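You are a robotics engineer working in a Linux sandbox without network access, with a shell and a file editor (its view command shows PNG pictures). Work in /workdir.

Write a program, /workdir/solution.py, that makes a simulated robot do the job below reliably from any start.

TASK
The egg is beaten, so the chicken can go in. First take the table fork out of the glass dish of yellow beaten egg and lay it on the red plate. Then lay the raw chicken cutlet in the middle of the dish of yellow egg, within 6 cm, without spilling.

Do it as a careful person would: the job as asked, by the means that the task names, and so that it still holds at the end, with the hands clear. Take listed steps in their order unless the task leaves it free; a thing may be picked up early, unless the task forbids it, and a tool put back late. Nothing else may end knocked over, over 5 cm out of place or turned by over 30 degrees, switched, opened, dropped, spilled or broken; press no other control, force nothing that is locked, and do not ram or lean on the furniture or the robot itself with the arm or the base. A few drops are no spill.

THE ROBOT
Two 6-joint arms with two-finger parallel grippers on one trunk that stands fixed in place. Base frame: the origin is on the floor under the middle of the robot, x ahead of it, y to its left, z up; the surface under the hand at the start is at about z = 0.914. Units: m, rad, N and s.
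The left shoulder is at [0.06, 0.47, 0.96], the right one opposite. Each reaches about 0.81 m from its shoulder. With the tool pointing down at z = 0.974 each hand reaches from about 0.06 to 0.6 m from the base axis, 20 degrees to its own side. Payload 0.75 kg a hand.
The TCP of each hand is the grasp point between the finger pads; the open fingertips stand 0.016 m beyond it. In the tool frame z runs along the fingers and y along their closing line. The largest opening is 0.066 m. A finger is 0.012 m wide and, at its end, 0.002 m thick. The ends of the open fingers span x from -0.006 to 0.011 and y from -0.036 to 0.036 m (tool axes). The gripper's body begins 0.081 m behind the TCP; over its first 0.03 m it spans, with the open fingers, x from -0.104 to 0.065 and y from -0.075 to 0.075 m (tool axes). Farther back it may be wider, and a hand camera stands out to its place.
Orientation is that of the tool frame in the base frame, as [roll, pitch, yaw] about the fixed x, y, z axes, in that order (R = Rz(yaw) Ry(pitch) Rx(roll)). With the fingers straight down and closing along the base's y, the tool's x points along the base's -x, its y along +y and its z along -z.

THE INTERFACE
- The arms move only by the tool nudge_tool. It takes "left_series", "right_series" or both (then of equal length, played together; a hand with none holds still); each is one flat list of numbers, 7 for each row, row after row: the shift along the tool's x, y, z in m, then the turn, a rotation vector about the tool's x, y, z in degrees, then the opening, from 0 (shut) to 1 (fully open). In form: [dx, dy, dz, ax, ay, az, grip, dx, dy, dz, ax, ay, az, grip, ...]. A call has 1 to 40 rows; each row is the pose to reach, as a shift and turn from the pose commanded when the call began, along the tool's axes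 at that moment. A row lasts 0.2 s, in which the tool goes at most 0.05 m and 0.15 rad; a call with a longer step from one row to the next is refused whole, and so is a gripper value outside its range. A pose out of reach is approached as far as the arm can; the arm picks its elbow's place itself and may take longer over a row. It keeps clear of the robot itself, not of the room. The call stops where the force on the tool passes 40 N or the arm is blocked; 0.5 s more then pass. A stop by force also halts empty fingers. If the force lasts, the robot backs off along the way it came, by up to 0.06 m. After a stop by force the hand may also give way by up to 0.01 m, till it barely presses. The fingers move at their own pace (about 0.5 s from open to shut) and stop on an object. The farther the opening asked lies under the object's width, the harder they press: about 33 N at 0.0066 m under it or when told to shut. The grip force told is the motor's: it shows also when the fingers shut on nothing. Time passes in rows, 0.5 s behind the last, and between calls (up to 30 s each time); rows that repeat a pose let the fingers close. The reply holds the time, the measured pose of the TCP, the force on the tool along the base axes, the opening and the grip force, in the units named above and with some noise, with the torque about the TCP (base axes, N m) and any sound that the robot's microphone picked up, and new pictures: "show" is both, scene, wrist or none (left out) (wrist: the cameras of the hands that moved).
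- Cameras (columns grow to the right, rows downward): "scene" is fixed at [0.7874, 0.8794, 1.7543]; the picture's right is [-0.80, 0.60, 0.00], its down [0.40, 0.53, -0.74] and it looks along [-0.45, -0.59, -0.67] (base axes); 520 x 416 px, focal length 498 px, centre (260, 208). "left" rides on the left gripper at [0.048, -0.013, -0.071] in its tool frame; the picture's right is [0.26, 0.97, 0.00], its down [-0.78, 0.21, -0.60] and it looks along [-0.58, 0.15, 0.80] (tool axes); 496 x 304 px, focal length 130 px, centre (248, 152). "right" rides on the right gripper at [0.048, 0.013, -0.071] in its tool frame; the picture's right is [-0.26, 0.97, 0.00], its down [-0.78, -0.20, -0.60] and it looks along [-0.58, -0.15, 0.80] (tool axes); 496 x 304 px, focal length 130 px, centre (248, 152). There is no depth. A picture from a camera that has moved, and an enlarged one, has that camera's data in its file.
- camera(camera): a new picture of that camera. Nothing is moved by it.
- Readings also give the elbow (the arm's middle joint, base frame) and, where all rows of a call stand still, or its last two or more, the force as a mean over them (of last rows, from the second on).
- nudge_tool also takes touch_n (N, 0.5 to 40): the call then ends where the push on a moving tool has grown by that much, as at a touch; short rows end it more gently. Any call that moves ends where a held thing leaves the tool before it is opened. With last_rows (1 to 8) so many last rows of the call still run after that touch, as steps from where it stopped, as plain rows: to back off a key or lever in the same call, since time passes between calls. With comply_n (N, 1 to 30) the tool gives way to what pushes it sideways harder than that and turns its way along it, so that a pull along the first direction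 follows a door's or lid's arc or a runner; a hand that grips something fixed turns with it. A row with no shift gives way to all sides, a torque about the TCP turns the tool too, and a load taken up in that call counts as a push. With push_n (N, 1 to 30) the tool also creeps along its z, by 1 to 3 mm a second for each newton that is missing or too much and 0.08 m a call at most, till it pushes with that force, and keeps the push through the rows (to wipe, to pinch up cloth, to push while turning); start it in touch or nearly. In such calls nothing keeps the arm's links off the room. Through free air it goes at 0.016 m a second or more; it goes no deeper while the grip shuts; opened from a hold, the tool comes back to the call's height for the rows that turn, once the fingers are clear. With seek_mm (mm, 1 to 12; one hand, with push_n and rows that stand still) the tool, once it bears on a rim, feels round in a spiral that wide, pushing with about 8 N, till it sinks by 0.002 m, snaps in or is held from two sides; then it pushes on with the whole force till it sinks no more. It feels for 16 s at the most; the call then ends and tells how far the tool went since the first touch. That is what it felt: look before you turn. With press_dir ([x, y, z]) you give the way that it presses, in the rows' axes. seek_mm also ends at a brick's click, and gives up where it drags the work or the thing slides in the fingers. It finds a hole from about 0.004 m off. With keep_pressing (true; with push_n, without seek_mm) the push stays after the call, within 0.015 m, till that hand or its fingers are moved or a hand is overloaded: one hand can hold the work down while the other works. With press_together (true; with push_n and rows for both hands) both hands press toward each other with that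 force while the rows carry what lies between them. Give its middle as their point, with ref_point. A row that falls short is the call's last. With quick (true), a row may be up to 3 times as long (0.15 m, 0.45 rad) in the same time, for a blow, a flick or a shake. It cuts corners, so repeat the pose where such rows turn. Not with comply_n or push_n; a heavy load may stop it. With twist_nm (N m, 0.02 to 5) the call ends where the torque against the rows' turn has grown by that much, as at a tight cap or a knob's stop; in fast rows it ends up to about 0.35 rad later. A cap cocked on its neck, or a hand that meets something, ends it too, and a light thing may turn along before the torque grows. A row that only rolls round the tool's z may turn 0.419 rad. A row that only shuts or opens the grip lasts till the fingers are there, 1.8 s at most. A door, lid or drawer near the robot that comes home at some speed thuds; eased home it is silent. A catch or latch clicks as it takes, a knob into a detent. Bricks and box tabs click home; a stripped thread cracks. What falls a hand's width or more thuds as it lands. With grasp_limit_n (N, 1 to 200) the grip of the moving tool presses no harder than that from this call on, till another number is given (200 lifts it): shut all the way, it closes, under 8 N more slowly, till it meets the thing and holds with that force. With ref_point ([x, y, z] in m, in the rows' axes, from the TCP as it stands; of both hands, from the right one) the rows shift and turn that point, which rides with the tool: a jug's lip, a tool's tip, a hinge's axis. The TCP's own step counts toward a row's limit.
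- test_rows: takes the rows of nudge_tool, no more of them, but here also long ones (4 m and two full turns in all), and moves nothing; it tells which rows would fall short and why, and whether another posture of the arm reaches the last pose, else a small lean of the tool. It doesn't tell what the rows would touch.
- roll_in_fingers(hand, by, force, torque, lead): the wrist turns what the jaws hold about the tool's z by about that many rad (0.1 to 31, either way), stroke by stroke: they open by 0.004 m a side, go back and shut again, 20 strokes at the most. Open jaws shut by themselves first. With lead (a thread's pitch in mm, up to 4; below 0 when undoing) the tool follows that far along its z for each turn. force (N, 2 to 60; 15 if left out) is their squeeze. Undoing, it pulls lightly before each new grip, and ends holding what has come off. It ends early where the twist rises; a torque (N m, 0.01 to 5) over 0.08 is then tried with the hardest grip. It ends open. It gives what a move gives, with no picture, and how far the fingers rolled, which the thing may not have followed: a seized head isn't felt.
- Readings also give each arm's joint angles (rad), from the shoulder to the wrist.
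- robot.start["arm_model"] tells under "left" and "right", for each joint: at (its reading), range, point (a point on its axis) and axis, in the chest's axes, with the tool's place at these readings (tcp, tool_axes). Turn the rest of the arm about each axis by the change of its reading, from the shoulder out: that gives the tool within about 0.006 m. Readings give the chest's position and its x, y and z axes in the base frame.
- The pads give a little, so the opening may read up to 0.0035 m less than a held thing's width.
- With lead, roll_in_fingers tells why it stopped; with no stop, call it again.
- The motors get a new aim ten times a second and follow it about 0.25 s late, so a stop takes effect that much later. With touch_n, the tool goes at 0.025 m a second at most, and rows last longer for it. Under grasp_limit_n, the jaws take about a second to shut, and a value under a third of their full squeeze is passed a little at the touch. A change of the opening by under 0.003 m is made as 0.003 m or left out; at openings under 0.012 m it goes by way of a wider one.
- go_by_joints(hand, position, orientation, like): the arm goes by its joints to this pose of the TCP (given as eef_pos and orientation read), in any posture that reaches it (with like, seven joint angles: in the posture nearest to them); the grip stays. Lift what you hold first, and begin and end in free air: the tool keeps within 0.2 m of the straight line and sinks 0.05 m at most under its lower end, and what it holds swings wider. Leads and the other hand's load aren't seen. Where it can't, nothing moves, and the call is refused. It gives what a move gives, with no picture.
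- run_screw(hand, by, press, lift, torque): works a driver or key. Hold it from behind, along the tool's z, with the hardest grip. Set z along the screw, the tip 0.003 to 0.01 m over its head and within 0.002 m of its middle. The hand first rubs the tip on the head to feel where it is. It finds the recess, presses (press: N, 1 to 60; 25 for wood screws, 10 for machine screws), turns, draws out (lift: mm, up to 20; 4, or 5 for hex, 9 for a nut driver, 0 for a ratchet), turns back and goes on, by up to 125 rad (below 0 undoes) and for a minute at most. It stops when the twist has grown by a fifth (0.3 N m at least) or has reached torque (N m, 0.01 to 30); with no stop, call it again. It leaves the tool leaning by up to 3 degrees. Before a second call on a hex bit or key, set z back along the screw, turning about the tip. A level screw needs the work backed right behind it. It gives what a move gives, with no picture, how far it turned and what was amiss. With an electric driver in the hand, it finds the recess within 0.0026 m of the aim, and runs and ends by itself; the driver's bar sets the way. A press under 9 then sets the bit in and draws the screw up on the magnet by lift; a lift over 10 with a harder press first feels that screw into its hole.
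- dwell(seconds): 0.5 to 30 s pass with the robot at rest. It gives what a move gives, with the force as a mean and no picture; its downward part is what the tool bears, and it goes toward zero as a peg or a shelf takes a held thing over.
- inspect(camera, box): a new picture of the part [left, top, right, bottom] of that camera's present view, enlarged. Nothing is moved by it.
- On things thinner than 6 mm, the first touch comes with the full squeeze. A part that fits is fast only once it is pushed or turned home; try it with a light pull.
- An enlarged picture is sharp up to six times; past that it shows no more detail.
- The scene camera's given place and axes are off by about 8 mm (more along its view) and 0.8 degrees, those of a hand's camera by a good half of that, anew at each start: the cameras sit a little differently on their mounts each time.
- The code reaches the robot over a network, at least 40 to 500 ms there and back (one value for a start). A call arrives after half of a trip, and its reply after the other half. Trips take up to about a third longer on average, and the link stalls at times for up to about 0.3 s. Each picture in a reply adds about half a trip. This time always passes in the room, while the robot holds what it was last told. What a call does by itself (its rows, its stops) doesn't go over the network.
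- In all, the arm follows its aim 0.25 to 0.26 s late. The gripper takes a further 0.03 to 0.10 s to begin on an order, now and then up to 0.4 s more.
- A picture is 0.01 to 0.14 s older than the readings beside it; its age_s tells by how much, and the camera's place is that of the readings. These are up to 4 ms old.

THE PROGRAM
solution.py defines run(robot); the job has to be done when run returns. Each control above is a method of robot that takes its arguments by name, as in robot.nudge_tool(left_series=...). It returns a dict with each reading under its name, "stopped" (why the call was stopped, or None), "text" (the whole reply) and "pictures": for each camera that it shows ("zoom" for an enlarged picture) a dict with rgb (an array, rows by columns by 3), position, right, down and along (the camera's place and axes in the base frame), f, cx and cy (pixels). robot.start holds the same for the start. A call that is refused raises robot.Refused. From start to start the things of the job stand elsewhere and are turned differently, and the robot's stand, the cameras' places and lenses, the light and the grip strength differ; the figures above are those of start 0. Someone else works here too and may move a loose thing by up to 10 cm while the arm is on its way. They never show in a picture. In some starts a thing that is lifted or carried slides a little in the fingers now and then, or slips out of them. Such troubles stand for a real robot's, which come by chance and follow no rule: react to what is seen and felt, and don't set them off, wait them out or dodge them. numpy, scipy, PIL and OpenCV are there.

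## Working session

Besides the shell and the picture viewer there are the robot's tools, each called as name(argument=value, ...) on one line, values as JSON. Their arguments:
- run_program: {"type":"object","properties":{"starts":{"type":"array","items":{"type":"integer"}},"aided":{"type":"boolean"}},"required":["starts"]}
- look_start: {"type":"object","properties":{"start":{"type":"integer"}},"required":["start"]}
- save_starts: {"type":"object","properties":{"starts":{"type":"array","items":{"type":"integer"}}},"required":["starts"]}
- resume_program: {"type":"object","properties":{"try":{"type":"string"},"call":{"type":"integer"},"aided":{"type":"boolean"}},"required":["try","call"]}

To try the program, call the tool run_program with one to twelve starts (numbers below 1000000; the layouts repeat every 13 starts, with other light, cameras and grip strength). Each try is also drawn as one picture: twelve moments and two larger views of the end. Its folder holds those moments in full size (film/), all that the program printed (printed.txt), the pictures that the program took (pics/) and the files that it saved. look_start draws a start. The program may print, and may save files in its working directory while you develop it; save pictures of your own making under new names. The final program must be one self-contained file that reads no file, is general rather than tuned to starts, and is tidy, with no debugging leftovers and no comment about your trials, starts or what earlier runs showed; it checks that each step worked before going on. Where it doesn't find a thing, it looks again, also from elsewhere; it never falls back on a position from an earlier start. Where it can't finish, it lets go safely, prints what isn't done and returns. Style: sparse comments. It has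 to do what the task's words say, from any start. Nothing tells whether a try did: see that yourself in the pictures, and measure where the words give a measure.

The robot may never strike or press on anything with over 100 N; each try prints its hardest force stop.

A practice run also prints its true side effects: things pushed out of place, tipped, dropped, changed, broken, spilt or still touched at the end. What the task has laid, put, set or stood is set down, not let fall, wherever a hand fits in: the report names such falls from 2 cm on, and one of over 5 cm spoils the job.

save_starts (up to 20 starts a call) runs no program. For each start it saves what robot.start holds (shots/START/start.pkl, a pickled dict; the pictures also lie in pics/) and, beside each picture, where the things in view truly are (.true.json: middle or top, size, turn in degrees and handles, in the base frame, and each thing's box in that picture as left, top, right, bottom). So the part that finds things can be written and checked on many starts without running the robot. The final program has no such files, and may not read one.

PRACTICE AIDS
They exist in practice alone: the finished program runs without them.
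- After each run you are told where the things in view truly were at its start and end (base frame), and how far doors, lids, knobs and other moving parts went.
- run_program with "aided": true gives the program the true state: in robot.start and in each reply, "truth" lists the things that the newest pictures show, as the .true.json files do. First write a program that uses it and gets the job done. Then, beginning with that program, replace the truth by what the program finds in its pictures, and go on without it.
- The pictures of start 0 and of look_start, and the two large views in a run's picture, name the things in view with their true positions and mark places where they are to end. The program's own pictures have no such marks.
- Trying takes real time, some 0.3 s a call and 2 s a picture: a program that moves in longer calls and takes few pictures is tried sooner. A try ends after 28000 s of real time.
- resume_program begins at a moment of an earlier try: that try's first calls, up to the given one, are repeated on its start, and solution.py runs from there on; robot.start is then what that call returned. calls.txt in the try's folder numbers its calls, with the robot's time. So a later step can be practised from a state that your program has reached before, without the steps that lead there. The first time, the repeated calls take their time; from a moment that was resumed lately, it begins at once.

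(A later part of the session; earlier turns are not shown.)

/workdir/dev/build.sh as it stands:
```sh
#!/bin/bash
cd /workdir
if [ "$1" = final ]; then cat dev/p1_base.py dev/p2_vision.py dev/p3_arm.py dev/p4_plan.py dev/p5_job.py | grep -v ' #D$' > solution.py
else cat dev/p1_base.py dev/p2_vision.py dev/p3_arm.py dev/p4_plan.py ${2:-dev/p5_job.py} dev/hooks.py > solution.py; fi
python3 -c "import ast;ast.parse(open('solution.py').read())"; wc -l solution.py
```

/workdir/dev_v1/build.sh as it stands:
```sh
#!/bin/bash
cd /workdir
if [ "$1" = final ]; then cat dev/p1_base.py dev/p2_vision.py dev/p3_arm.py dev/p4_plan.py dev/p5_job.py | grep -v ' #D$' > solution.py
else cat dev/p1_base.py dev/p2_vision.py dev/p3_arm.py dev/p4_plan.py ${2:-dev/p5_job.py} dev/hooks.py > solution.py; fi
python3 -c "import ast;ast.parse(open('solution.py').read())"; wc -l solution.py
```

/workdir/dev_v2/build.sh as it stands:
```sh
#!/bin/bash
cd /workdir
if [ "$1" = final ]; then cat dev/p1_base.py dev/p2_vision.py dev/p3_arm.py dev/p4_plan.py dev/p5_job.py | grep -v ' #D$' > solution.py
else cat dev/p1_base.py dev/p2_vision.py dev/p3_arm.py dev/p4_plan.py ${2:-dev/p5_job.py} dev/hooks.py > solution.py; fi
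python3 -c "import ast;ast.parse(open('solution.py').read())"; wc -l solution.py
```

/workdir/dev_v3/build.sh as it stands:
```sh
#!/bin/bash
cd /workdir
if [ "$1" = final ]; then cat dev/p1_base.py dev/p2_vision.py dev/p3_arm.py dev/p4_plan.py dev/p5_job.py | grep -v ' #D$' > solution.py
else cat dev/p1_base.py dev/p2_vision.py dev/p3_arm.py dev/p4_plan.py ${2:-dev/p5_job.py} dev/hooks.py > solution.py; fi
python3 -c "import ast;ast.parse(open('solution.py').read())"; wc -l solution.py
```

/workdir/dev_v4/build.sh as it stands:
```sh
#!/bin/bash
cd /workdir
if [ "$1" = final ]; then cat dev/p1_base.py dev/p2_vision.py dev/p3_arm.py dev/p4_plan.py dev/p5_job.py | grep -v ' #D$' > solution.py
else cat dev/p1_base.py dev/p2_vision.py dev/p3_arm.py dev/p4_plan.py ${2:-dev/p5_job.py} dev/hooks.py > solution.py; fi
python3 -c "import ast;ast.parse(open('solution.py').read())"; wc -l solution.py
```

```bash
cd /workdir && cat dev/p3_arm.py dev/p4_plan.py
```

```text
def split_turn(axes):
    """Tool axes as a yaw and a lean from pointing straight down."""
    off = axes @ facing(0).T
    _, _, z, w = Rotation.from_matrix(off).as_quat()
    yaw = 2 * math.atan2(z, w)
    return yaw, Rotation.from_matrix(turn(-yaw * UP) @ off).as_rotvec()


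def between(start, end):
    """Poses from start to end, close enough together for one row each."""
    rotation = Rotation.from_matrix(end[1] @ start[1].T).as_rotvec()
    count = math.ceil(max(np.linalg.norm(end[0] - start[0]) / 0.049, np.linalg.norm(rotation) / 0.148, 0.1))
    return [(start[0] + (end[0] - start[0]) * k / count, turn(rotation * k / count) @ start[1])
            for k in range(1, count + 1)]


def zoom_box(view, points):
    """A box of the view that holds the points, in the picture's proportions."""
    size = np.array(view.rgb.shape[1::-1], float)
    uv = np.clip(view.project(points), 0, size)
    low, high = uv.min(0), uv.max(0)
    extent = size * np.clip(((high - low) / size).max() + 0.04, 0.18, 1)
    corner = np.clip((low + high - extent) / 2, 0, size - extent)
    return [int(v) for v in np.r_[corner, corner + extent]]


class Arm:
    """One arm. Poses are the readings, corrected by what its camera has shown of their error."""

    REACH = 0.572
    FRICTION = np.array([0.0025, 0.018, 0.009, 0.004, 0.005, 0.004])

    def __init__(self, robot, readings, side):
        self.robot, self.readings, self.side = robot, readings, side
        model = readings["arm_model"][side]
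        points = np.array(model["point"])
        self.shoulder = points[1] + readings["chest position"]
        self.upper = np.linalg.norm(points[3] - points[1])
        self.fore = np.linalg.norm(points[5] - points[3])
        self.hand = np.linalg.norm(model["tcp"] - points[5])
        self.grip = 1.0
        self.tilt, self.levelled = np.eye(3), False
        self.aim = self.read_pose()
        self.sag = np.array([0, -0.005, -0.002, 0, -0.002, 0])
        self.first_view = View(readings["pictures"][side])
        self.camera_place = self.axes.T @ (self.first_view.place - self.tcp)
        self.camera_axes = self.axes.T @ self.first_view.axes
        self.mount, self.mount_match = fit_mount(self.first_view, self.tcp, self.axes, self.opening)
        self.mount_match = min(self.mount_match, 0.6)

    def read_pose(self):
        angles = self.readings[self.side + "_orientation"]
        return np.array(self.readings[self.side + "_eef_pos"]), Rotation.from_euler("xyz", angles).as_matrix()

    @property
    def tcp(self):
        return self.read_pose()[0]

    @property
    def axes(self):
        return self.tilt @ self.read_pose()[1]

    @property
    def pose(self):
        return self.tcp, self.axes

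    @property
    def opening(self):
        return self.readings[self.side + "_opening"]

    @property
    def squeeze(self):
        return self.readings[self.side + "_grasp_force"]

    def links(self, tcp, axes):
        """The wrist's place from the shoulder, the forearm's direction and the elbow's axis."""
        wrist = tcp - self.hand * axes[..., 2] - self.shoulder
        reach = np.linalg.norm(wrist, axis=-1, keepdims=True)
        out = wrist * [1, 1, 0] / np.linalg.norm(wrist[..., :2], axis=-1, keepdims=True)
        drop = np.arccos(np.minimum((reach ** 2 + self.fore ** 2 - self.upper ** 2) / (2 * reach * self.fore), 0.995))
        slope = np.arcsin(wrist[..., 2:] / reach) - drop
        return wrist, out * np.cos(slope) + UP * np.sin(slope), np.cross(UP, out)

    def posture(self, tcp, axes):
        """Distance of the wrist from the shoulder, forearm roll, wrist bend and wrist roll."""
        wrist, forearm, side = self.links(tcp, axes)
        x, y, z = ((forearm * axes[..., k]).sum(-1) for k in range(3))
        across, below = ((way * axes[..., 2]).sum(-1) for way in (side, np.cross(side, forearm)))
        return np.linalg.norm(wrist, axis=-1), np.arctan2(across, below), np.arccos(z.clip(-1, 1)), np.arctan2(y, -x)

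    def jacobian(self, tcp, axes):
        wrist, forearm, side = self.links(tcp, axes)
        bend = np.cross(forearm, axes[:, 2])
        spins = np.array([UP, side, side, forearm, bend / np.linalg.norm(bend), axes[:, 2]])
        places = self.shoulder + np.array([0 * wrist, 0 * wrist, wrist - self.fore * forearm, wrist, wrist, wrist])
        return np.hstack([np.cross(spins, tcp - places), spins]).T

    def joint_steps(self, start, end):
        change = np.r_[end[0] - start[0], Rotation.from_matrix(end[1] @ start[1].T).as_rotvec()]
        return np.linalg.solve(self.jacobian(*start), change)

    def strain(self, tcp, axes):
        """Zero for an easy pose, about one at a limit of the arm and steeply more past it."""
        reach, forearm, bend, roll = self.posture(tcp, axes)
        shares = np.array([(reach - 0.5) / (self.REACH - 0.5), (0.3 - reach) / 0.08, (abs(forearm) - 0.8) / 0.9,
                           (0.8 - bend) / 0.45, (bend - 1.85) / 0.22, (abs(roll) - 2.4) / 0.45]).clip(0)
        return (shares ** 2 + 100 * (shares - 1).clip(0)).sum(0)

    def route(self, first, last, pace, pivot=np.zeros(3)):
        """Poses that take the pivot (tool axes) straight there, turning the way the wrist allows."""
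        (yaw0, lean0), (yaw1, lean1) = split_turn(first[1]), split_turn(last[1])
        start, end = first[0] + first[1] @ pivot, last[0] + last[1] @ pivot
        short, routes = wrap(yaw1 - yaw0), []
        for swing in (short, short - math.copysign(2 * math.pi, short)):
            rotation = abs(swing) + np.linalg.norm(lean1 - lean0)
            waist = abs(wrap(bearing(end - self.shoulder) - bearing(start - self.shoulder)))
            travel = np.linalg.norm(end - start) + rotation * np.linalg.norm(pivot)
            count = math.ceil(max(travel / pace, rotation / min(pace * 4, 0.135), waist / 0.07, 0.1) * 1.25 + 0.4)
            ramp = np.minimum(np.minimum(np.arange(count), np.arange(count)[::-1]) + 1, max(count / 5, 1))
            share = np.r_[0, np.cumsum(ramp) / ramp.sum()][:, None]
            axes = turn((yaw0 + share * swing) * UP) @ turn(lean0 + share * (lean1 - lean0)) @ facing(0)
            tcps = start + share * (end - start) - axes @ pivot
            routes.append([(self.within_reach(*pose), pose[1]) for pose in zip(tcps[1:], axes[1:])])
            if np.abs(np.diff(self.posture(tcps, axes)[3])).max() < 3:
                return routes[-1]
        return routes[0]

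    def within_reach(self, tcp, axes):
        wrist = tcp - self.hand * axes[:, 2] - self.shoulder
        spare = math.sqrt((self.REACH + 0.012) ** 2 - wrist[2] ** 2) - math.hypot(*wrist[:2])
        return tcp + level(bearing(wrist)) * min(spare, 0)

    def send(self, aims, **options):
        tcp, axes = self.aim
        rows = [np.r_[axes.T @ (p - tcp), Rotation.from_matrix(axes.T @ a).as_rotvec(degrees=True), self.grip]
                for p, a in aims]
        series = {self.side + "_series": [float(v) for v in np.ravel(rows)]}
        reply = self.robot.nudge_tool(show="none", **series, **options)
        self.readings.update(reply)
        fell_short = any("out of reach" in key for key in reply)
        self.aim = self.read_pose() if reply["stopped"] or fell_short else aims[-1]
        if reply["stopped"]:
            kind = Slip if "left the tool" in reply["stopped"] else Trouble
            raise kind(f"the {self.side} arm {reply['stopped']}")

    def play(self, poses, **options):
        """Follows the poses, aiming each joint ahead by what friction and sag take away."""
        last = self.read_pose()
        lead = self.joint_steps(last, self.aim)
        aims, run = [self.aim], np.zeros(6)
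        for tcp, axes in poses:
            pose = tcp, self.tilt.T @ axes
            step = self.joint_steps(last, pose)
            run = np.where(run * step > 0, run + step, step)
            lead = np.where(np.abs(run) > 0.002, self.sag + np.sign(run) * self.FRICTION, lead)
            ahead = self.jacobian(*pose) @ lead
            aims += between(aims[-1], (pose[0] + ahead[:3], turn(ahead[3:]) @ pose[1]))
            last = pose
        for first in range(1, len(aims), 40):
            self.send(aims[first:first + 40], **options)
        found = self.joint_steps(self.read_pose(), self.aim)
        if np.abs(step).max() < 0.05:
            self.sag += 0.7 * (np.abs(run) > 0.002) * np.clip(found - lead, -0.01, 0.01)
            self.sag = np.clip(self.sag, -self.FRICTION - 0.006, self.FRICTION + 0.006)
        if _VERBOSE: print('   err',((self.tcp-poses[-1][0])*1000).round(1),'run',run.round(3),'found',found.round(3)) #D

    def move(self, tcp, axes=None, pace=0.04, within=0.008, tries=3):
        """Goes straight there, then makes up for what the soft joints have left over."""
        axes = self.axes if axes is None else axes
        tcp = self.within_reach(np.asarray(tcp, float), axes)
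        for _ in range(tries):
            if np.linalg.norm(self.tcp - tcp) < within and angle_between(self.axes, axes) < 0.03 + 3 * within:
                break
            self.play(self.route(self.pose, (tcp, axes), pace))

    def descend(self, tcp, axes):
        """Lines up over the pose while sinking, so that the joints keep their direction, then goes down on it."""
        for height in (0.028, 0.025, 0.022, 0.02):
            above = self.within_reach(tcp + height * UP, axes)
            self.play(self.route(self.pose, (above, axes), 0.012))
            if apart(self.tcp, above) < 0.0025 and angle_between(self.axes, axes) < 0.04:
                break
        self.play(self.route(self.pose, (self.within_reach(tcp, axes), axes), 0.007))

    def relax(self):
        """Stops pressing on what the tool may have met."""
        tcp, axes = self.read_pose()
        ahead = self.jacobian(tcp, axes) @ self.sag
        self.send(between(self.aim, (tcp + ahead[:3], turn(ahead[3:]) @ axes)))

    def set_grip(self, width, force=None, rows=1):
        self.grip = width / FULL_OPENING
        self.send([self.aim] * rows, **({"grasp_limit_n": force} if force else {}))

    def mounted(self, view):
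        """Puts the view's camera where it truly is, and gives the tool's pose for it."""
        axes = view.axes @ self.camera_axes.T
        tcp = view.place - axes @ self.camera_place
        axes = self.tilt @ axes
        view.place, view.axes = tcp + axes @ (self.camera_place + self.mount), axes @ self.camera_axes
        return tcp, axes

    def look(self, points):
        """An enlarged view of the points from the hand's camera."""
        whole = self.first_view
        whole.place, whole.axes = self.tcp + self.axes @ self.camera_place, self.axes @ self.camera_axes
        tips = self.tcp + np.array([[x, y, 0.01] for x in (-0.02, 0.02) for y in (-0.05, 0.05)]) @ self.axes.T
        box = zoom_box(whole, np.vstack([points, tips]))
        view = View(self.robot.inspect(camera=self.side, box=box)["pictures"]["zoom"])
        tcp, axes = self.mounted(view)
        if self.mount_match < 0.8 and self.opening > 0.06:
            view.place = view.place - axes @ self.mount
            mount, match = fit_mount(view, tcp, axes, self.opening)
            if match > self.mount_match:
                self.mount, self.mount_match = mount, match
            view.place = view.place + axes @ self.mount
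        view.hidden = hand_mask(view, tcp, axes, self.opening)
        view.pivot, view.arm = tcp, self
        return view

    def level_on(self, view, colour, centre, disc):
        """Finds the disc in the view and learns from it how the hand is truly tilted. Gives its centre or None."""
        slack = 0.02 if self.levelled else 0.06
        fit = fit_disc(view, colour, centre, disc, [slack, slack, 0.001])
        if fit is None:
            return None
        self.tilt, self.levelled = fit[1] @ self.tilt, True
        return fit[0]


def hand_points(opening):
    """Fingertips and the rest of the hand in the tool frame."""
    def corners(xs, ys, z):
        return [[x, side * y, z] for x in xs for y in ys for side in (-1, 1)]

    rest = corners((-0.012, 0.018), [opening / 2 + 0.016], -0.025) + corners((-0.04, 0.04), [0.04], -0.2)
    for z in (-0.081, -0.12):
        rest += corners((-0.04, 0.01, 0.065), (0.025, 0.075), z) + corners([-0.104], [0.035], z)
    return np.array(corners((-0.005, 0.006), (0.004, opening / 2 + 0.002), FINGER_TIP)), np.array(rest)


def placed(tcp, axes, points):
    return tcp[..., None, :] + points @ np.swapaxes(axes, -1, -2)


class Counter:
    """Where the things were last seen, and what that leaves free."""

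    def __init__(self):
        self.dish = self.plate = self.cutlet = self.fork = None
        self.fork_laid = False
        self.left_end = WORK_AREA[1, 1]

    def ground(self, points, margin=0.0):
        return np.maximum(surface(points, self.dish, DISH_SHAPE, margin),
                          surface(points, self.plate, PLATE_SHAPE, margin))

    def at_rest(self, poses):
        return at_rest(poses, self.dish, self.plate)

    def headroom(self, points, margin):
        """Height of the points over everything, with the bottles to the left and the dishes at the back."""
        left = (points[..., 1] - self.left_end) * 10 + TOP
        back = (points[..., 0] - BACK_ROW) * 10 + TOP
        floor = np.maximum(np.minimum(left, BOTTLE_TOP), np.minimum(back, BACK_ROW_TOP))
        if self.fork_laid:
            along, across, _ = np.moveaxis((points - self.fork[:3]) @ turn(self.fork[3] * UP), -1, 0)
            over_fork = (np.abs(along) < 0.105 + margin) & (np.abs(across) < 0.012 + margin)
            floor = np.maximum(floor, over_fork * (self.fork[2] + 0.01))
        elif self.cutlet is not None:
            over_cutlet = np.linalg.norm(points[..., :2] - self.cutlet, axis=-1) < 0.04 + margin
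            floor = np.maximum(floor, over_cutlet * (TOP + 0.02))
        return (points[..., 2] - np.maximum(floor, self.ground(points, margin))).min(-1)

    def hand_room(self, tcp, axes, opening):
        """Room under the fingertips, and under the rest of the hand with an easy and with a tight margin."""
        tips, rest = (placed(tcp, axes, points) for points in hand_points(opening))
        return self.headroom(tips, 0.007), self.headroom(rest, 0.015) - 0.012, self.headroom(rest, 0.003) - 0.002

    def from_cutlet(self, points):
        """How near the points come to the cutlet's middle."""
        if self.cutlet is None:
            return np.ones(points.shape[:-2])
        return np.linalg.norm(points[..., :2] - self.cutlet, axis=-1).min(-1)

    def is_bare(self, points):
        """Whether all the points lie over bare counter, well inside its front edge."""
        bare = (self.ground(points, 0.025) <= TOP) & (points[..., 0] > FRONT_EDGE) & (points[..., 0] < BACK_ROW - 0.03)
        return bare.all(-1) & (self.from_cutlet(points) > 0.07)


def grasp_costs(counter, tcp, axes, opening, most_raised):
    """What each tool pose costs for lack of room, and how far it has to be raised for the fingertips to stay free."""
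    tips, easy, tight = counter.hand_room(tcp, axes, opening)
    raised = (-tips).clip(0)
    lack = (raised - most_raised).clip(0) + (-easy - raised).clip(0, 0.005) + (-tight - raised).clip(0)
    return 4 * (raised / most_raised) ** 2 + 5000 * lack, raised


class ForkPlan:
    """The cheapest way of the fork to the plate, with a change of grip on the way where one grip can't reach.

    A hold is the tool's pose in the fork's frame.
    """

    BITE = 0.012
    IN_DISH_COST, ON_COUNTER_COST = 5, 14

    def __init__(self, counter, arms):
        self.counter, self.arms = counter, arms
        self.roll = math.pi * (math.cos(counter.fork[5]) < 0)
        spots, leans, flips = all_of((-0.076, -0.066, -0.045, -0.02, 0.005, 0.024), np.radians(range(-45, 50, 5)),
                                     (0, math.pi))
        axes = np.array([facing(0, lean) @ turn(flip * UP) for lean, flip in zip(leans, flips)])
        self.holds = fork_line(spots) * [1, 1, math.cos(self.roll)] - axes[..., 2] * (FINGER_TIP - self.BITE), axes
        at_palm = ((SPINE - self.holds[0][:, None]) @ axes)[..., 2].min(1) < -0.055
        # Out of a dish the fork is taken by its handle's end; flat on the counter it is gripped best at its arch.
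        self.in_dish = 1.3 * leans ** 2 + 5 * (spots > -0.06) + 0.2 * flips + 1000 * at_palm
        self.on_counter = 4 * leans ** 2 + 3 * (spots < -0.03) + 0.2 * flips + 1000 * at_palm
        back, yaws = all_of((0.012, 0.03, 0.04), np.radians(range(0, 360, 10)))
        self.poses = self.lying(counter.plate, yaws, back)
        crowding = 2 * ((0.1 - counter.from_cutlet(on_fork(self.poses, SPINE))).clip(0) / 0.04) ** 2
        self.onward = crowding + 60 * np.abs(back - 0.03)
        self.laying, self.rolls, _ = self.rate(self.poses, self.holds, 0.016)
        self.last_leg = (self.laying + self.onward[:, None]).min(1, keepdims=True)
        self.relays = [(self.IN_DISH_COST, self.places_in_dish), (self.ON_COUNTER_COST, self.places_on_counter)]

    def liking(self, poses):
        """What each hold costs in itself, for a fork that lies so."""
        return np.where(self.counter.ground(poses[:, None, :3]) > TOP, self.in_dish, self.on_counter)

    def lying(self, centre, yaws, back=0.0, aside=0.0):
        """Resting poses with the fork's middle that far short of the centre and to its side."""
        cos, sin = np.cos(yaws), np.sin(yaws)
        poses = np.zeros((len(yaws), 6))
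        poses[:, :2] = centre - np.stack([back * cos + aside * sin, back * sin - aside * cos], 1)
        poses[:, 3], poses[:, 5] = yaws, self.roll
        return self.counter.at_rest(poses)

    def places_in_dish(self):
        """Leaning askew on the rim, where the fork slides in least."""
        aside, yaws = all_of((-0.04, 0.04), np.radians(range(0, 360, 10)))
        return self.lying(self.counter.dish, yaws, 0.072, aside), 0

    def places_on_counter(self):
        x, y, yaws = all_of(np.arange(0.35, 0.56, 0.025), np.arange(-0.15, 0.17, 0.015), np.radians(range(0, 360, 15)))
        poses = self.lying(np.stack([x, y], 1), yaws)
        poses = poses[self.counter.is_bare(on_fork(poses, SPINE))]
        poses = poses[::len(poses) // 600 + 1]
        from_dish = np.linalg.norm(on_fork(poses, SPINE)[:, 1, :2] - self.counter.dish, axis=1)
        return poses, ((0.22 - from_dish).clip(0) / 0.025) ** 2

    def widen(self, cost):
        """Adds the next kind of place for a change of grip, if that may come cheaper than the cost."""
        if not self.relays or cost < self.relays[0][0] + 2:
            return False
        price, places = self.relays.pop(0)
        poses, crowding = places()
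        if len(poses):
            costs, rolls, _ = self.rate(poses, self.holds, 0.0125)
            self.poses = np.vstack([self.poses, poses])
            onward = price + crowding + (costs + self.liking(poses) + self.last_leg).min((0, 2))
            self.onward = np.r_[self.onward, onward]
            self.laying, self.rolls = np.hstack([self.laying, costs]), np.hstack([self.rolls, rolls])
        return True

    def rate(self, poses, holds, most_raised):
        """Costs and wrist rolls by arm, fork pose and hold, and the tool poses, raised to keep the fingertips free."""
        frames = upright(poses)
        tcp, axes = placed(poses[:, :3], frames, holds[0]), frames[:, None] @ holds[1]
        costs, raised = grasp_costs(self.counter, tcp, axes, FORK_OPENING, most_raised)
        rolls = np.array([arm.posture(tcp, axes)[3] for arm in self.arms])
        return costs + [arm.strain(tcp, axes) for arm in self.arms], rolls, (tcp + raised[..., None] * UP, axes)

    def pick(self, favourite=None, failed_holds=()):
        """The cost, the choice (arm first), the tool pose with which to take the fork, and the hold that it gives."""
        fork = self.counter.fork
        costs, rolls, (tcp, axes) = self.rate(fork[None], self.holds, 0.0125)
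        turning = 0.15 * (self.rolls - rolls) ** 2
        total = costs[:, 0] + self.liking(fork[None]) + (self.laying + self.onward[:, None] + turning).min(1)
        for place, _ in failed_holds:
            total += 3 * (np.abs(self.holds[0][:, 0] - place[0]) < 0.03)
        if favourite is not None:
            total[favourite] -= 1
        choice = np.unravel_index(total.argmin(), total.shape)
        if self.widen(total[choice]):
            return self.pick(favourite, failed_holds)
        tcp, axes, frame = tcp[0, choice[1]], axes[0, choice[1]], upright(fork)
        return total[choice], choice, (tcp, axes), (frame.T @ (tcp - fork[:3]), frame.T @ axes)

    def lay(self, arm, hold, favourite=None):
        """The pose in which to lay the fork down, and the tool's pose for it."""
        costs, rolls, (tcp, axes) = self.rate(self.poses, [part[None] for part in hold], 0.016)
        turning = 0.15 * (rolls - arm.posture(*arm.pose)[3]) ** 2
        total = (costs + turning)[self.arms.index(arm), :, 0] + self.onward
        if favourite is not None:
            total -= np.linalg.norm(on_fork(self.poses, SPINE) - on_fork(favourite, SPINE), axis=-1).max(1) < 0.03
        best = total.argmin()
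        if self.widen(total[best]):
            return self.lay(arm, hold, favourite)
        self.total, self.best = total[best], best #D
        return self.poses[best], (tcp[best, 0] + 0.004 * UP, axes[best, 0])


def cutlet_grasp(counter, arm, outline):
    """Cost and tool pose of the best pinch through the cutlet's middle, with both fingertips equally low."""
    middle, options = middle_of(outline), []
    for yaw in np.radians(np.arange(0, 360, 5)):
        ahead, across = level(yaw), level(yaw + math.pi / 2)
        along, aside = (outline - middle) @ ahead[:2], (outline - middle) @ across[:2]
        for shift in (-0.005, 0, 0.005):
            chord = aside[np.abs(along - shift) < 0.005]
            spot = at(middle, 0) + ahead * shift + across * (chord.max() + chord.min()) / 2
            spot[2] = counter.ground(spot) + 0.001
            cost = (max(np.ptp(chord) - 0.063, 0) / 0.01) ** 2 + 40 * abs(shift)
            for lean in np.radians(np.arange(0, 50, 5)):
                axes = facing(yaw, lean)
                tcp = spot - axes[:, 2] * FINGER_TIP + 0.005 * math.sin(lean) * UP
                options.append((cost + 2 * lean ** 2, tcp, axes))
    liking, tcp, axes = (np.array(part) for part in zip(*options))
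    costs, raised = grasp_costs(counter, tcp, axes, FULL_OPENING, 0.008)
    total = costs + arm.strain(tcp, axes) + liking + 0.15 * np.linalg.norm(axes - arm.axes, axis=(1, 2))
    best = total.argmin()
    return total[best], (tcp[best] + raised[best] * UP, axes[best])


def cutlet_place(counter, arms, arm):
    """Where the fingertips set the cutlet down, and the tool pose: in the egg, or else where the other arm reaches."""
    yaw, lean = split_turn(arm.axes)[0], math.acos(min(-arm.axes[2, 2], 1))
    spots = [at(counter.dish, DISH_SHAPE[1][0] + 0.004)]
    spots += [spot for spot in all_of(np.arange(0.36, 0.5, 0.02), np.arange(-0.1, 0.14, 0.02), [TOP + 0.002]).T
              if counter.headroom(ring(spot, 0.06, TOP), 0.02) >= 0]
    options = []
    for spot, swing, tip in itertools.product(spots, (-0.9, -0.45, 0, 0.45, 0.9), np.linspace(0, 0.7, 5)):
        axes = facing(bearing(spot - arm.shoulder) + swing, tip)
        cost = 4 * (tip - min(lean, 0.35)) ** 2 + 0.15 * wrap(split_turn(axes)[0] - yaw) ** 2
        if spot is not spots[0]:
            cost += 10 + 30 * max(apart(spot, each.shoulder) for each in arms)
        options.append((cost, spot, spot - axes[:, 2] * FINGER_TIP + 0.012 * tip * UP, axes))
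    liking, spots, tcp, axes = (np.array(part) for part in zip(*options))
    costs, raised = grasp_costs(counter, tcp, axes, FULL_OPENING, 0.01)
    best = (costs + arm.strain(tcp, axes) + liking).argmin()
    return spots[best], (tcp[best] + raised[best] * UP, axes[best])


def find_way(counter, arm, goal, pace, load=None):
    """The easiest of a few ways to the goal that keep the hand and its load (tool axes) off everything."""
    start = arm.pose
    pivot = np.zeros(3) if load is None else load.mean(0)
    first, last = (tcp + axes @ pivot for tcp, axes in (start, goal))
    ways = [[goal]]
    for spot, rise in itertools.product((first, (first + last) / 2, last, at(counter.dish - [0.02, 0.09], 0)),
                                        (0, 0.025, 0.05, 0.12)):
        spot = at(spot, max(first[2], last[2]) + rise)
        stops = [(at(first, spot[2]), start[1]), (spot, start[1]), (spot, goal[1]), (at(last, spot[2]), goal[1])]
        ways.append([(point - axes @ pivot, axes) for point, axes in stops] + [goal])
    best = math.inf, None
    for stops in ways:
        poses = [pose for leg in zip([start] + stops, stops) for pose in arm.route(*leg, pace, pivot)]
        tcp, axes = (np.array(part) for part in zip(*poses))
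        tips, rest, _ = counter.hand_room(tcp, axes, arm.opening)
        room = np.minimum(tips - 0.008, rest)
        cost = pace * (1 + 0.3 * arm.strain(tcp, axes)).sum() + 1000 * (-room).clip(0).max()
        if load is not None:
            lack = (CLEARANCE - counter.headroom(placed(tcp, axes, load), 0.015)).clip(0)
            cost += 2e5 * pace * (lack ** 2).sum()
        best = min(best, (cost, poses), key=lambda option: option[0])
    counter.way = best[0], len(best[1]) #D
    return best[1]
```

```bash
cd /workdir && cat dev/p5_job.py dev/hooks.py; cat dev/force_droop.sh dev/force_cutlet.sh
```

```text
class Job:
    """Looks, moves and checks, step by step."""

    SWEEP = [np.array([x, y]) for y in (0.08, 0.27, -0.11, 0.46, -0.3) for x in (0.36, 0.55)]

    def __init__(self, robot):
        self.robot, self.readings = robot, dict(robot.start)
        self.scene, self.scene_shift = View(robot.start["pictures"]["scene"]), np.zeros(3)
        self.arms = [Arm(robot, self.readings, side) for side in ("left", "right")]
        self.counter = Counter()
        self.load = {}
        self.troubles = self.misses = 0
        self.cutlet_laid = False
        self.not_set_down, self.failed_holds = set(), []
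        self.doubted = self.slid_at = None

    @property
    def cost_limit(self):
        """After setbacks a tighter or more strained pose is accepted."""
        return COST_LIMIT * min(1 + self.troubles / 2, 3)

    def park(self, spared=None):
        for arm in self.arms:
            home = at(arm.shoulder + [0.17, 0, 0], PARK_HEIGHT)
            if arm is not spared and np.linalg.norm(arm.tcp - home) > 0.04:
                above = arm.within_reach(at(arm.tcp, PARK_HEIGHT), arm.axes), arm.axes
                arm.play(arm.route(arm.pose, above, 0.048) + arm.route(above, (home, facing(0)), 0.048))

    def travel(self, arm, tcp, axes, pace=0.04):
        self.park(arm)
        arm.play(find_way(self.counter, arm, (tcp, axes), pace, self.load.get(arm)))
        arm.move(tcp, axes, within=0.012, tries=1)

    def scene_view(self, spot, radius):
        box = zoom_box(self.scene, ring(spot, radius, 0.95) - self.scene_shift)
        view = View(self.robot.inspect(camera="scene", box=box)["pictures"]["zoom"])
        view.place = view.pivot = view.place + self.scene_shift
        return view

    def free_scene_view(self, spot, radius):
        self.park()
        return self.scene_view(spot, radius)

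    def hand_view(self, spot, radius, arm=None):
        """A view from above, by the hand that gets there best unless one is named."""
        arm = arm or min(self.arms, key=lambda a: apart(a.shoulder, spot) - 0.15 * (a is self.arms[0]))
        yaw = bearing(at(spot, 0) - arm.shoulder)
        axes = facing(yaw)
        tcp = arm.within_reach(at(spot, 1.14 if spot[1] < 0.4 else PARK_HEIGHT) - 0.03 * level(yaw), axes)
        self.park(arm)
        above = at(arm.tcp, max(arm.tcp[2], tcp[2])), arm.axes
        arm.play(arm.route(arm.pose, above, 0.048) + arm.route(above, (tcp, axes), 0.048))
        return arm.look(ring(spot, radius, 0.94))

    def viewpoints(self, *likely, hand_first=False):
        """Spots with a way to view each: the likely ones first, then the whole counter."""
        cameras = [self.free_scene_view, self.hand_view][::-1 if hand_first else 1]
        for spots in ([spot for spot in likely if spot is not None], self.SWEEP):
            for camera, spot in itertools.product(cameras, spots):
                yield spot[:2], camera

    def sight(self, view, name, reach=0.14):
        """Finds the dish or the plate in a view, also where it has been moved to within the reach."""
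        colour, disc = (view.yellow, EGG) if name == "dish" else (view.red, PLATE)
        known = getattr(self.counter, name)
        for guess in (known, spot_disc(view, colour, disc)):
            if guess is None or known is not None and apart(guess, known) > reach:
                continue
            if view.arm:
                centre = view.arm.level_on(view, colour, guess, disc)
            else:
                fit = fit_disc(view, colour, guess, disc, [0.001, 0.001, 0.002 if self.scene_shift.any() else 0.012])
                centre = fit and fit[0]
            if centre is not None:
                setattr(self.counter, name, centre)
                dbg(self, f'sight {name} True', view.arm) #D
                return True
        dbg(self, f'sight {name} False', view.arm) #D
        return False

    def sight_near(self, view, spot, reach):
        for name in ("dish", "plate"):
            if apart(getattr(self.counter, name), spot) < reach:
                self.sight(view, name)

    def sight_past_load(self, arm, name):
        """Finds the dish or the plate under a hand that carries something; else the scene camera does."""
        centre = getattr(self.counter, name)
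        if not self.sight(arm.look(ring(centre, 0.18, 0.935)), name):
            self.sight(self.scene_view(centre, 0.25), name)

    def survey(self):
        """Finds the dish and the plate anew, and the cutlet if it shows."""
        counter, missing = self.counter, ["dish", "plate"]
        for spot, camera in self.viewpoints(WORK_AREA.mean(0)):
            view = camera(spot, 0.45)
            missing = [name for name in missing if not self.sight(view, name, 0.14 if view.arm else 1)]
            if not missing:
                counter.left_end = min(counter.left_end, counter.dish[1] + BOTTLE_GAP)
                outline = find_cutlet(view, spot, 0.5, counter.dish, counter.plate)
                if outline is not None:
                    counter.cutlet = middle_of(outline)
                dbg(self, 'survey') #D
                return
        raise Trouble(f"the {missing[0]} was not found")

    def line_up(self):
        """Learns how the left hand truly stands, and brings the scene camera in line with it."""
        counter = self.counter
        close = self.hand_view(counter.dish, 0.17, self.arms[0])
        far = self.scene_view(counter.dish, 0.2)
        from_afar = counter.dish if self.sight(far, "dish") else None
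        if not self.sight(close, "dish"):
            raise Trouble("the hand's camera did not find the dish")
        if from_afar is not None:
            self.scene_shift = far.place - self.scene.place + at(counter.dish - from_afar, 0)
        self.sight(self.scene_view(counter.plate, 0.2), "plate")

    def find_rolled_fork(self):
        """Looks from above for a fork that may stand on its edge."""
        counter, fork = self.counter, self.counter.fork
        view = self.hand_view(fork[:2], 0.22)
        self.sight_near(view, fork, 0.18)
        finder = ForkFinder(view, counter.dish, counter.plate, ring(fork, 0.05, 0.95, 4), fork[5])
        pose, match = finder.search(fork, 0.09)
        dbg(self, f'rolled_fork {pose} {match:.2f}', view.arm) #D
        if match > ON_EDGE_MATCH and apart(pose, fork) < 0.07:
            counter.fork = pose
        return counter.fork is pose

    def find_fork(self):
        counter = self.counter
        roll = 0.0 if counter.fork is None else counter.fork[5]
        if on_edge(roll):
            if self.find_rolled_fork():
                return
            roll = 0.0
        in_dish = counter.fork is not None and apart(counter.fork, counter.dish) < EGG[0]
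        hand_first = in_dish != (self.troubles % 3 == 2)
        for spot, camera in self.viewpoints(counter.fork, self.slid_at, counter.dish, hand_first=hand_first):
            for _ in range(3):
                view = camera(spot, 0.22)
                self.sight_near(view, spot, 0.18)
                finder = ForkFinder(view, counter.dish, counter.plate, ring(spot, 0.05, 0.95, 4), roll)
                pose, match = finder.search(spot, 0.135)
                dbg(self, f'find_fork {pose} {match:.2f}', view.arm) #D
                if match < FORK_MATCH:
                    break
                if apart(pose, spot) < 0.115:
                    if view.arm or match > SURE_FORK_MATCH or counter.fork_laid and apart(pose, counter.fork) < 0.02:
                        counter.fork = pose
                        return
                    camera = self.hand_view
                spot = pose[:2]
        raise Trouble("the fork was not found")

    def sight_fork(self, arm):
        """Finds the fork again from close by. If it does not show, its place has to be confirmed from above."""
        counter, fork = self.counter, self.counter.fork
        view = arm.look(np.vstack([on_fork(fork, fork_line([-0.11, 0.11], side)) for side in (-4, 4)]))
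        self.sight_near(view, fork, 0.15)
        finder = ForkFinder(view, counter.dish, counter.plate, on_fork(fork, SPINE), fork[5])
        # A low view along the bare counter tells little about the fork's ends.
        flat = counter.ground(fork[:3]) <= TOP
        yaws = fork[3] + np.add.outer([0] if flat else [0, math.pi], np.arange(-0.3, 0.3, 0.04)).ravel()
        pose, match = finder.search(fork, 0.04, yaws)
        dbg(self, f'sight_fork {pose} {match:.2f} seen {view.sees(on_fork(pose, SPINE)).mean():.2f}', arm) #D
        if match > 0.03 + 0.25 * view.sees(on_fork(pose, SPINE)).mean():
            if flat:
                along = level(pose[3])
                pose[:3] -= along * np.clip(0.6 * (pose - fork)[:3] @ along, -0.015, 0.015)
            counter.fork = pose
        elif self.doubted is None or apart(self.doubted, fork) > 0.02:
            self.doubted = fork[:2].copy()
            raise Trouble("the fork does not show where it was")

    def take_fork(self):
        """Gives the arm that holds the fork, and the tool's pose in the fork's frame."""
        counter, choice, arm = self.counter, None, None
        for _ in range(5):
            cost, choice, (tcp, axes), hold = ForkPlan(counter, self.arms).pick(choice, self.failed_holds)
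            dbg(self, f'plan {choice[0]} {cost:.1f} hold {hold[0]} beta {math.degrees(math.asin(hold[1][0,2])):.0f} flip {choice[1]%2}') #D
            if cost > self.cost_limit:
                raise Trouble("no hand can take the fork and reach the plate")
            camera_height = (hold[0] + hold[1] @ self.arms[choice[0]].camera_place)[2] + HOVER
            hover = tcp + HOVER * UP + max(VIEW_HEIGHT - camera_height, 0) / hold[1][2, 2] * axes[:, 2]
            if arm is self.arms[choice[0]] and apart(arm.tcp, hover) < 0.03 and angle_between(arm.axes, axes) < 0.25:
                break
            arm = self.arms[choice[0]]
            if not arm.levelled:
                self.sight(self.hand_view(counter.plate, 0.13, arm), "plate")
            self.travel(arm, hover, axes)
            self.sight_fork(arm)
        else:
            raise Trouble("the fork's place stays unsure")
        arm.grip = (FORK_OPENING + 0.008) / FULL_OPENING
        arm.descend(tcp - (0.002 + 0.003 * (self.misses % 3)) * UP, axes)
        arm.look(on_fork(counter.fork, fork_line([-0.11, 0.11]))) #D
        dbg(self, f'at grasp {tcp} {arm.tcp}', arm) #D
        arm.set_grip(0, FULL_GRIP, rows=4)
        dbg(self, f'shut {arm.opening}', arm) #D
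        # Held by its faces, the fork is too thin to show in the opening.
        if not on_edge(counter.fork[5]):
            self.failed_holds.append(hold)
            self.check_grip(arm, "fork")
            self.failed_holds.clear()
        self.not_set_down.add("fork")
        self.load[arm] = (SPINE - hold[0]) @ hold[1]
        return arm, hold

    def check_grip(self, arm, name):
        least, most = HELD_WIDTH[name]
        if not least < arm.opening < most:
            self.misses += 1
            raise Trouble(f"the {name} is not between the fingers")

    def way_up(self, arm):
        """Poses that lift the load over everything near it."""
        rise = CLEARANCE - self.counter.headroom(placed(*arm.pose, self.load[arm]), 0.12)
        return arm.route(arm.pose, (arm.tcp + max(rise, 0.02) * UP, arm.axes), 0.013)

    def carry_fork(self, arm, poses, trail):
        """Goes in short legs, which it adds to the trail; gives False as soon as the fork has slid.

        The handle tapers, so a slide shows in the opening.
        """
        width, squeeze = arm.opening, arm.squeeze
        tines = [placed(*pose, self.load[arm])[-1] for pose in [arm.pose] + poses]
        legs = np.cumsum(np.linalg.norm(np.diff(tines, axis=0), axis=1)) // LEG
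        for leg in np.unique(legs):
            trail.append([pose for pose, each in zip(poses, legs) if each == leg])
            arm.play(trail[-1])
            if not width - 0.001 < arm.opening < width + 0.0004 or arm.squeeze < squeeze / 2:
                return False
            width = min(width, arm.opening)
        return True

    def after_slide(self, arm, trail):
        """Over the dish the fork is set back and gripped anew. Past it, room is left for its tines to hang down."""
        dbg(self, f'slid_fork {arm.opening} {arm.squeeze} leg {len(trail)}', arm) #D
        arm.set_grip(0, rows=4)
        passed = [placed(*leg[-1], self.load[arm])[-1] for leg in trail[:-1]]
        if arm.opening > HELD_BY_FACES and max(apart(spot, self.counter.dish) for spot in passed) < DISH_SHAPE[0][2]:
            arm.set_grip(0, LIGHT_GRIP)
            arm.play([pose for leg in trail for pose in leg][::-1])
            del trail[1:]
            arm.set_grip(0, FULL_GRIP, rows=4)
            dbg(self, f'back_fork {arm.opening}', arm) #D
            self.check_grip(arm, "fork")
            return
        spine = self.load[arm][-len(SPINE):]
        self.slid_at = placed(*arm.pose, spine).mean(0)
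        tines = arm.axes @ spine[-1]
        length = np.linalg.norm(tines)
        droop = math.asin(min((arm.tcp[2] - TOP) / length, 0.9)) + math.asin(tines[2] / length)
        hinge = arm.axes.T @ level(bearing(tines) + math.pi / 2)
        self.load[arm] = np.vstack([spine @ turn(droop * hinge).T, spine])

    def lay_fork(self, arm, hold):
        trail, sighted, place = [[(arm.tcp + 0.004 * UP, arm.axes)]], False, None
        steady = self.carry_fork(arm, self.way_up(arm), trail)
        for _ in range(8):
            if not steady:
                self.after_slide(arm, trail)
                steady = self.carry_fork(arm, self.way_up(arm), trail)
                continue
            plan = ForkPlan(self.counter, self.arms)
            place, (tcp, axes) = plan.lay(arm, hold, place)
            dbg(self, f'lay {plan.poses[plan.best]} {plan.total:.1f}') #D
            if sighted and apart(arm.tcp, tcp) < 0.04 and angle_between(arm.axes, axes) < 0.3:
                break
            hover = HOVER - min(self.counter.headroom(placed(tcp, axes, self.load[arm]), 0), 0)
            way = find_way(self.counter, arm, (tcp + hover * UP, axes), 0.014, self.load[arm])
            sighted = steady = self.carry_fork(arm, way, trail)
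            if steady:
                self.sight_past_load(arm, "dish" if apart(place, self.counter.dish) < EGG[0] else "plate")
        else:
            raise Trouble("the fork did not reach the plate")
        if len(self.load[arm]) > len(SPINE):
            # Hanging tines touch first, and the lighter grip lets them turn up.
            arm.set_grip(0, 2 * LIGHT_GRIP)
        arm.descend(tcp, axes)
        self.not_set_down.discard("fork")
        arm.set_grip(0, LIGHT_GRIP / 2, rows=7)
        self.scene_view(plan.poses[plan.best], 0.13) #D
        dbg(self, f'at lay {tcp} {arm.tcp} {arm.opening}', arm) #D
        self.let_go(arm, FORK_OPENING)

    def let_go(self, arm, width):
        """Opens the fingers gently and rises; notes where and how to look for what they held."""
        if arm in self.load:
            spot = placed(*arm.pose, self.load.pop(arm)).mean(0)[:2]
            if self.counter.fork_laid:
                self.counter.cutlet = spot
            else:
                self.counter.fork[:2] = spot
        if self.counter.fork is not None and not self.counter.fork_laid and arm.opening < HELD_BY_FACES:
            self.counter.fork[5] = math.pi / 2
        for share in (0.25, 0.6, 1.0):
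            arm.set_grip(arm.opening + share * max(width - arm.opening, 0))
        arm.move(arm.tcp + 0.07 * UP, pace=0.02, within=0.02, tries=1)
        arm.grip = 1.0

    def find_cutlet(self):
        counter = self.counter
        for spot, camera in self.viewpoints(counter.cutlet, counter.dish, hand_first=self.troubles % 3 == 2):
            view = camera(spot, 0.2)
            self.sight_near(view, spot, 0.12)
            outline = find_cutlet(view, spot, 0.15, counter.dish, counter.plate)
            if outline is not None:
                counter.cutlet = middle_of(outline)
                dbg(self, 'find_cutlet', view.arm) #D
                return outline
        raise Trouble("the cutlet was not found")

    def take_cutlet(self, outline):
        """Gives the arm that holds the cutlet, and how much sooner than reckoned its fingertips met the counter."""
        counter, arm = self.counter, None
        for _ in range(5):
            options = [(*cutlet_grasp(counter, each, outline), each) for each in self.arms]
            cost, (tcp, axes), chosen = min(options, key=lambda option: option[0] + 0.4 * COST_LIMIT * (
                option[2] is not min(self.arms, key=lambda each: apart(each.shoulder, counter.dish))))
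            dbg(self, f'cutlet plan {chosen.side} {cost:.1f} {np.degrees(np.r_[split_turn(axes)])}') #D
            if cost > self.cost_limit:
                raise Trouble("the cutlet is out of reach")
            if arm is chosen and apart(arm.tcp, tcp) < 0.025 and angle_between(arm.axes, axes) < 0.3:
                break
            arm = chosen
            if not arm.levelled:
                self.sight(self.hand_view(counter.plate, 0.13, arm), "plate")
            self.travel(arm, tcp + HOVER * UP, axes)
            view = arm.look(ring(counter.cutlet, 0.08, TOP))
            outline = find_cutlet(view, counter.cutlet, 0.04, counter.dish, counter.plate)
            if outline is None:
                raise Trouble("the cutlet is no longer where it was")
            counter.cutlet = middle_of(outline)
            dbg(self, 'sight_cutlet', arm) #D
        else:
            raise Trouble("the cutlet's place stays unsure")
        arm.descend(tcp - 0.002 * (self.misses % 3) * UP, axes)
        arm.look(ring(counter.cutlet, 0.06, TOP)) #D
        dbg(self, f'at cutlet {tcp} {arm.tcp}', arm) #D
        arm.relax()
        with contextlib.suppress(Slip):
            arm.set_grip(CUTLET_FOLD, 2 * CUTLET_FORCE, rows=4)
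        dbg(self, f'fold {arm.opening} {arm.squeeze} {arm.tcp}', arm) #D
        arm.set_grip(0, CUTLET_FORCE, rows=7)
        stopped_short = np.clip(arm.tcp[2] - tcp[2], 0, 0.008)
        underside = ring(counter.cutlet, 0.045, counter.ground(tcp) - 0.003, 8)
        self.check_grip(arm, "cutlet")
        self.not_set_down.add("cutlet")
        self.load[arm] = (underside - arm.tcp) @ arm.axes
        arm.play(self.way_up(arm))
        self.check_grip(arm, "cutlet")
        return arm, stopped_short

    def lay_cutlet(self, arm, stopped_short):
        counter = self.counter
        for look in range(5):
            spot, (tcp, axes) = cutlet_place(counter, self.arms, arm)
            if look and apart(arm.tcp, tcp) < 0.03:
                break
            self.travel(arm, at(tcp, tcp[2] + DISH_TOP + 0.04 - spot[2]), axes, pace=0.03)
            self.sight_past_load(arm, "dish")
        arm.descend(tcp + stopped_short * UP, axes)
        self.check_grip(arm, "cutlet")
        self.not_set_down.discard("cutlet")
        self.scene_view(spot, 0.13) #D
        dbg(self, f'at egg {tcp} {arm.tcp} {arm.opening}', arm) #D
        self.let_go(arm, FULL_OPENING)

    def recover(self, slipped=False):
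        """Sets down what a hand still holds, opens both and draws them back."""
        for arm in self.arms:
            if arm in self.load and not slipped:
                points = np.vstack([self.load[arm], hand_points(arm.opening)[0]])
                drop = self.counter.headroom(placed(*arm.pose, points), 0.003)
                with contextlib.suppress(Trouble):
                    arm.move(arm.tcp - max(drop - 0.003, 0) * UP, pace=0.012, within=0.004, tries=1)
            if arm.grip < 1:
                self.let_go(arm, FULL_OPENING)
        self.park()

    def step(self):
        """Looks how things stand and works at the first thing that is not done."""
        counter = self.counter
        self.survey()
        if not self.arms[0].levelled:
            self.line_up()
        self.find_fork()
        if self.troubles > ROUNDS / 2:
            self.not_set_down.clear()
        counter.fork_laid = apart(counter.fork, counter.plate) < 0.06 and "fork" not in self.not_set_down
        if not counter.fork_laid:
            self.lay_fork(*self.take_fork())
            return
        outline = self.find_cutlet()
        self.cutlet_laid = apart(counter.cutlet, counter.dish) < 0.04 and "cutlet" not in self.not_set_down
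        if not self.cutlet_laid:
            self.lay_cutlet(*self.take_cutlet(outline))


def run(robot):
    job = Job(robot)
    for _ in range(ROUNDS):
        try:
            job.step()
        except (Trouble, robot.Refused) as trouble:
            print(f"Looking again: {trouble}")
            dbg(job, f'TROUBLE {trouble}') #D
            job.troubles += 1
            with contextlib.suppress(Trouble, robot.Refused):
                job.recover(isinstance(trouble, Slip))
        if job.counter.fork_laid and job.cutlet_laid:
            break
    with contextlib.suppress(Trouble, robot.Refused):
        job.recover()
    if not job.counter.fork_laid:
        print("Not done: the fork is not known to lie on the red plate.")
    if not job.cutlet_laid:
        print("Not done: the cutlet is not known to lie in the middle of the egg.")


# ---- development hooks ----
import pickle as _pk
np.set_printoptions(precision=4, suppress=True, linewidth=200)
_LOG = []
_TRUTH = {}
class _Spy:
    def __init__(s, r):
        s.r = r; s.start = r.start; s.Refused = r.Refused; s.n = 0; s.note(r.start)
    def note(s, d):
        t = d.get('truth')
        if t:
            for o in (t if isinstance(t, list) else t['things']): _TRUTH[o['name'].split()[-1] if 'corn' not in o['name'] and 'crumb' not in o['name'] else 'x'] = o
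    def __getattr__(s, name):
        def f(**k):
            d = getattr(s.r, name)(**k); s.n += 1; s.note(d)
            _LOG.append((s.n, name, k, {a: b for a, b in d.items() if a != 'text'}))
            if name == 'nudge_tool' and (_VERBOSE==2 or d['stopped']):
                h = 'left' if 'left_series' in k else 'right'
                print(file=open('dbg.txt','a'), *(f'  [{s.n}]', h[0], len(k[h + '_series']) // 7, d[h + '_eef_pos'], d[h + '_force'], d[h + '_opening'], d[h + '_grasp_force'], d['stopped'] or '', [l for l in d['text'].split('\n') if 'sound' in l or 'heard' in l] or ''))
            return d
        return f
_VERBOSE = False
_run = run
def run(robot):
    try: _run(_Spy(robot))
    finally: _pk.dump(_LOG, open('log.pkl', 'wb'))

def dbg(job, text, arm=None):
    c = job.counter; n = job.robot.n; out = f'[{n} {job.readings["time_s"]:.0f}s] {text}'
    def e(name, v, k=2):
        t = _TRUTH.get(name)
        if v is None: return ''
        return f' {name}' + (f'_err {((v[:k] - t["centre"][:k]) * 1000).round()}' if t else f' {v[:k].round(3)}')
    w = text.split()[0]
    if w in ('survey',): out += e('dish', c.dish) + e('plate', c.plate) + e('cutlet', c.cutlet)
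    if w in ('sight', 'glance'): name = text.split()[1]; out += e(name, getattr(c, name))
    if w == 'sight': out += f' {arm.side} tilt {Rotation.from_matrix(arm.tilt).as_rotvec(degrees=True).round(1)[:2]} mm {arm.mount_match:.2f}' if arm else ' scene'
    if 'cutlet' in w and w != 'cutlet': out += e('cutlet', c.cutlet)
    t = _TRUTH.get('fork')
    if t and ('fork' in w or w in ('shut', 'at')): out += f' | fork {t["centre"]} {math.radians(t["yaw"]):.3f} {t["tilt"]}'
    if w == 'at': out += f' F {job.readings[arm.side + "_force"]}'
    open('dbg.txt','a').write(out+'\n')
    _LOG.append((n, 'dbg', dict(text=text, dish=c.dish, plate=c.plate, fork=None if c.fork is None else c.fork.copy(), cutlet=c.cutlet, shift=job.scene_shift.copy(), arms=[(a.tilt, a.mount) for a in job.arms]), {}))
cd /workdir; dev/build.sh; python3 - <<'EOF2'
s=open('/workdir/solution.py').read()
a="            arm.play(trail[-1])\n"
assert s.count(a)==1
s=s.replace(a,a+"""            if not hasattr(self,'_d') and arm.tcp[1]<self.counter.dish[1]-0.13 and apart(placed(*arm.pose,self.load[arm])[-1],self.counter.dish)>0.2:
                self._d=1;arm.set_grip(0,1,rows=7);arm.set_grip(0,1,rows=7)
                with contextlib.suppress(Slip): arm.set_grip(arm.opening+0.0001,rows=3)
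                arm.set_grip(0,200,rows=4);self.scene_view(arm.tcp,0.2);return False
""")
open('/workdir/solution.py','w').write(s)
EOF2
cd /workdir; dev/build.sh; python3 - <<'EOF2'
s=open('/workdir/solution.py').read()
a="            self.travel(arm, at(tcp, tcp[2] + DISH_TOP + 0.04 - spot[2]), axes, pace=0.03)\n"
assert s.count(a)==1
s=s.replace(a,"""            if not hasattr(self,'_d'):
                self._d=1;goal=at(tcp, tcp[2] + DISH_TOP + 0.04 - spot[2])
                r=[0.17,0.06,0.11,0.05][int(counter.plate[0]*1e6)%4]
                u=(arm.tcp-goal)*[1,1,0];u/=np.linalg.norm(u)
                self.travel(arm,goal+r*u,axes,pace=0.03);arm.set_grip(0.066,rows=3);arm.set_grip(0,rows=6)
                dbg(self,f'forced {r}')
"""+a)
open('/workdir/solution.py','w').write(s)
EOF2
```

```bash
cd /workdir && export OMP_NUM_THREADS=1 OPENBLAS_NUM_THREADS=1 && cp solution.py /tmp/final_v4.py && dev/build.sh && timeout 500 python3 /tmp/t.py 2>&1 | tail -20
```

```text
1421 solution.py
0  | l 7.2 s -0.075 z -1 b -15 f0 st 0.2 roll 2.6 -> [0.41 0.34] yaw 210 off 0.512 lean 33 st 0.0 cut 0.34 0.3s | l 2.5 s -0.079 z -2 b 45 f0 st 0.3 roll 2.5 -> [ 0.48 -0.14] yaw 290 off 0.030 lean 43 st 0.6 cut 0.09 0.2s
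1  | l 0.4 s -0.077 z -1 b 20 f0 st 0.0 roll 1.6 -> [0.49 0.03] yaw 290 off 0.030 lean 18 st 0.1 cut 0.14 0.2s
2  | l 2.5 s -0.077 z -1 b 15 f1 st 0.0 roll 0.0 -> [0.49 0.  ] yaw 280 off 0.030 lean 13 st 0.9 cut 0.12 0.2s
3  | l 6.1 s -0.067 z -1 b 15 f0 st 0.0 roll 0.7 -> [ 0.49 -0.02] yaw 310 off 0.040 lean 11 st 6.9 cut 0.08 0.2s
4  | l 1.7 s -0.079 z -2 b 45 f0 st 0.0 roll -1.1 -> [ 0.51 -0.13] yaw 310 off 0.030 lean 43 st 0.6 cut 0.10 0.2s
5  | l 7.2 s -0.075 z -1 b -15 f0 st 0.2 roll 2.6 -> [0.37 0.33] yaw 310 off 0.433 lean 33 st 0.0 cut 0.26 0.3s | l 1.2 s -0.079 z -2 b 45 f0 st 0.0 roll 1.0 -> [ 0.52 -0.04] yaw 280 off 0.030 lean 43 st 0.3 cut 0.10 0.2s
6  | l 1.3 s -0.079 z -2 b 40 f0 st 0.2 roll 0.2 -> [ 0.47 -0.07] yaw 280 off 0.030 lean 38 st 0.2 cut 0.10 0.2s
7  | l 0.9 s -0.077 z -1 b 20 f0 st 0.0 roll -1.6 -> [0.52 0.02] yaw 310 off 0.030 lean 18 st 0.3 cut 0.11 0.2s
9  | l 2.7 s -0.079 z -2 b 45 f0 st 0.0 roll -2.1 -> [ 0.49 -0.14] yaw 290 off 0.030 lean 43 st 0.7 cut 0.09 0.2s
10  | l 6.5 s -0.075 z -1 b -15 f0 st 0.0 roll 1.9 -> [0.36 0.35] yaw 310 off 0.469 lean 33 st 0.0 cut 0.28 0.3s | l 1.2 s -0.079 z -2 b 40 f0 st 0.0 roll 1.0 -> [ 0.54 -0.05] yaw 300 off 0.030 lean 38 st 0.3 cut 0.09 0.2s
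11  | l 7.4 s -0.075 z -1 b -15 f0 st 0.1 roll 2.2 -> [0.33 0.25] yaw 310 off 0.444 lean 33 st 0.0 cut 0.23 0.3s | l 1.6 s -0.079 z -2 b 45 f0 st 0.1 roll 0.4 -> [ 0.49 -0.13] yaw 290 off 0.030 lean 43 st 0.7 cut 0.10 0.2s
12  | l 1.6 s -0.077 z -1 b 20 f0 st 0.0 roll 1.9 -> [ 0.5  -0.04] yaw 300 off 0.030 lean 18 st 0.9 cut 0.09 0.2s
```

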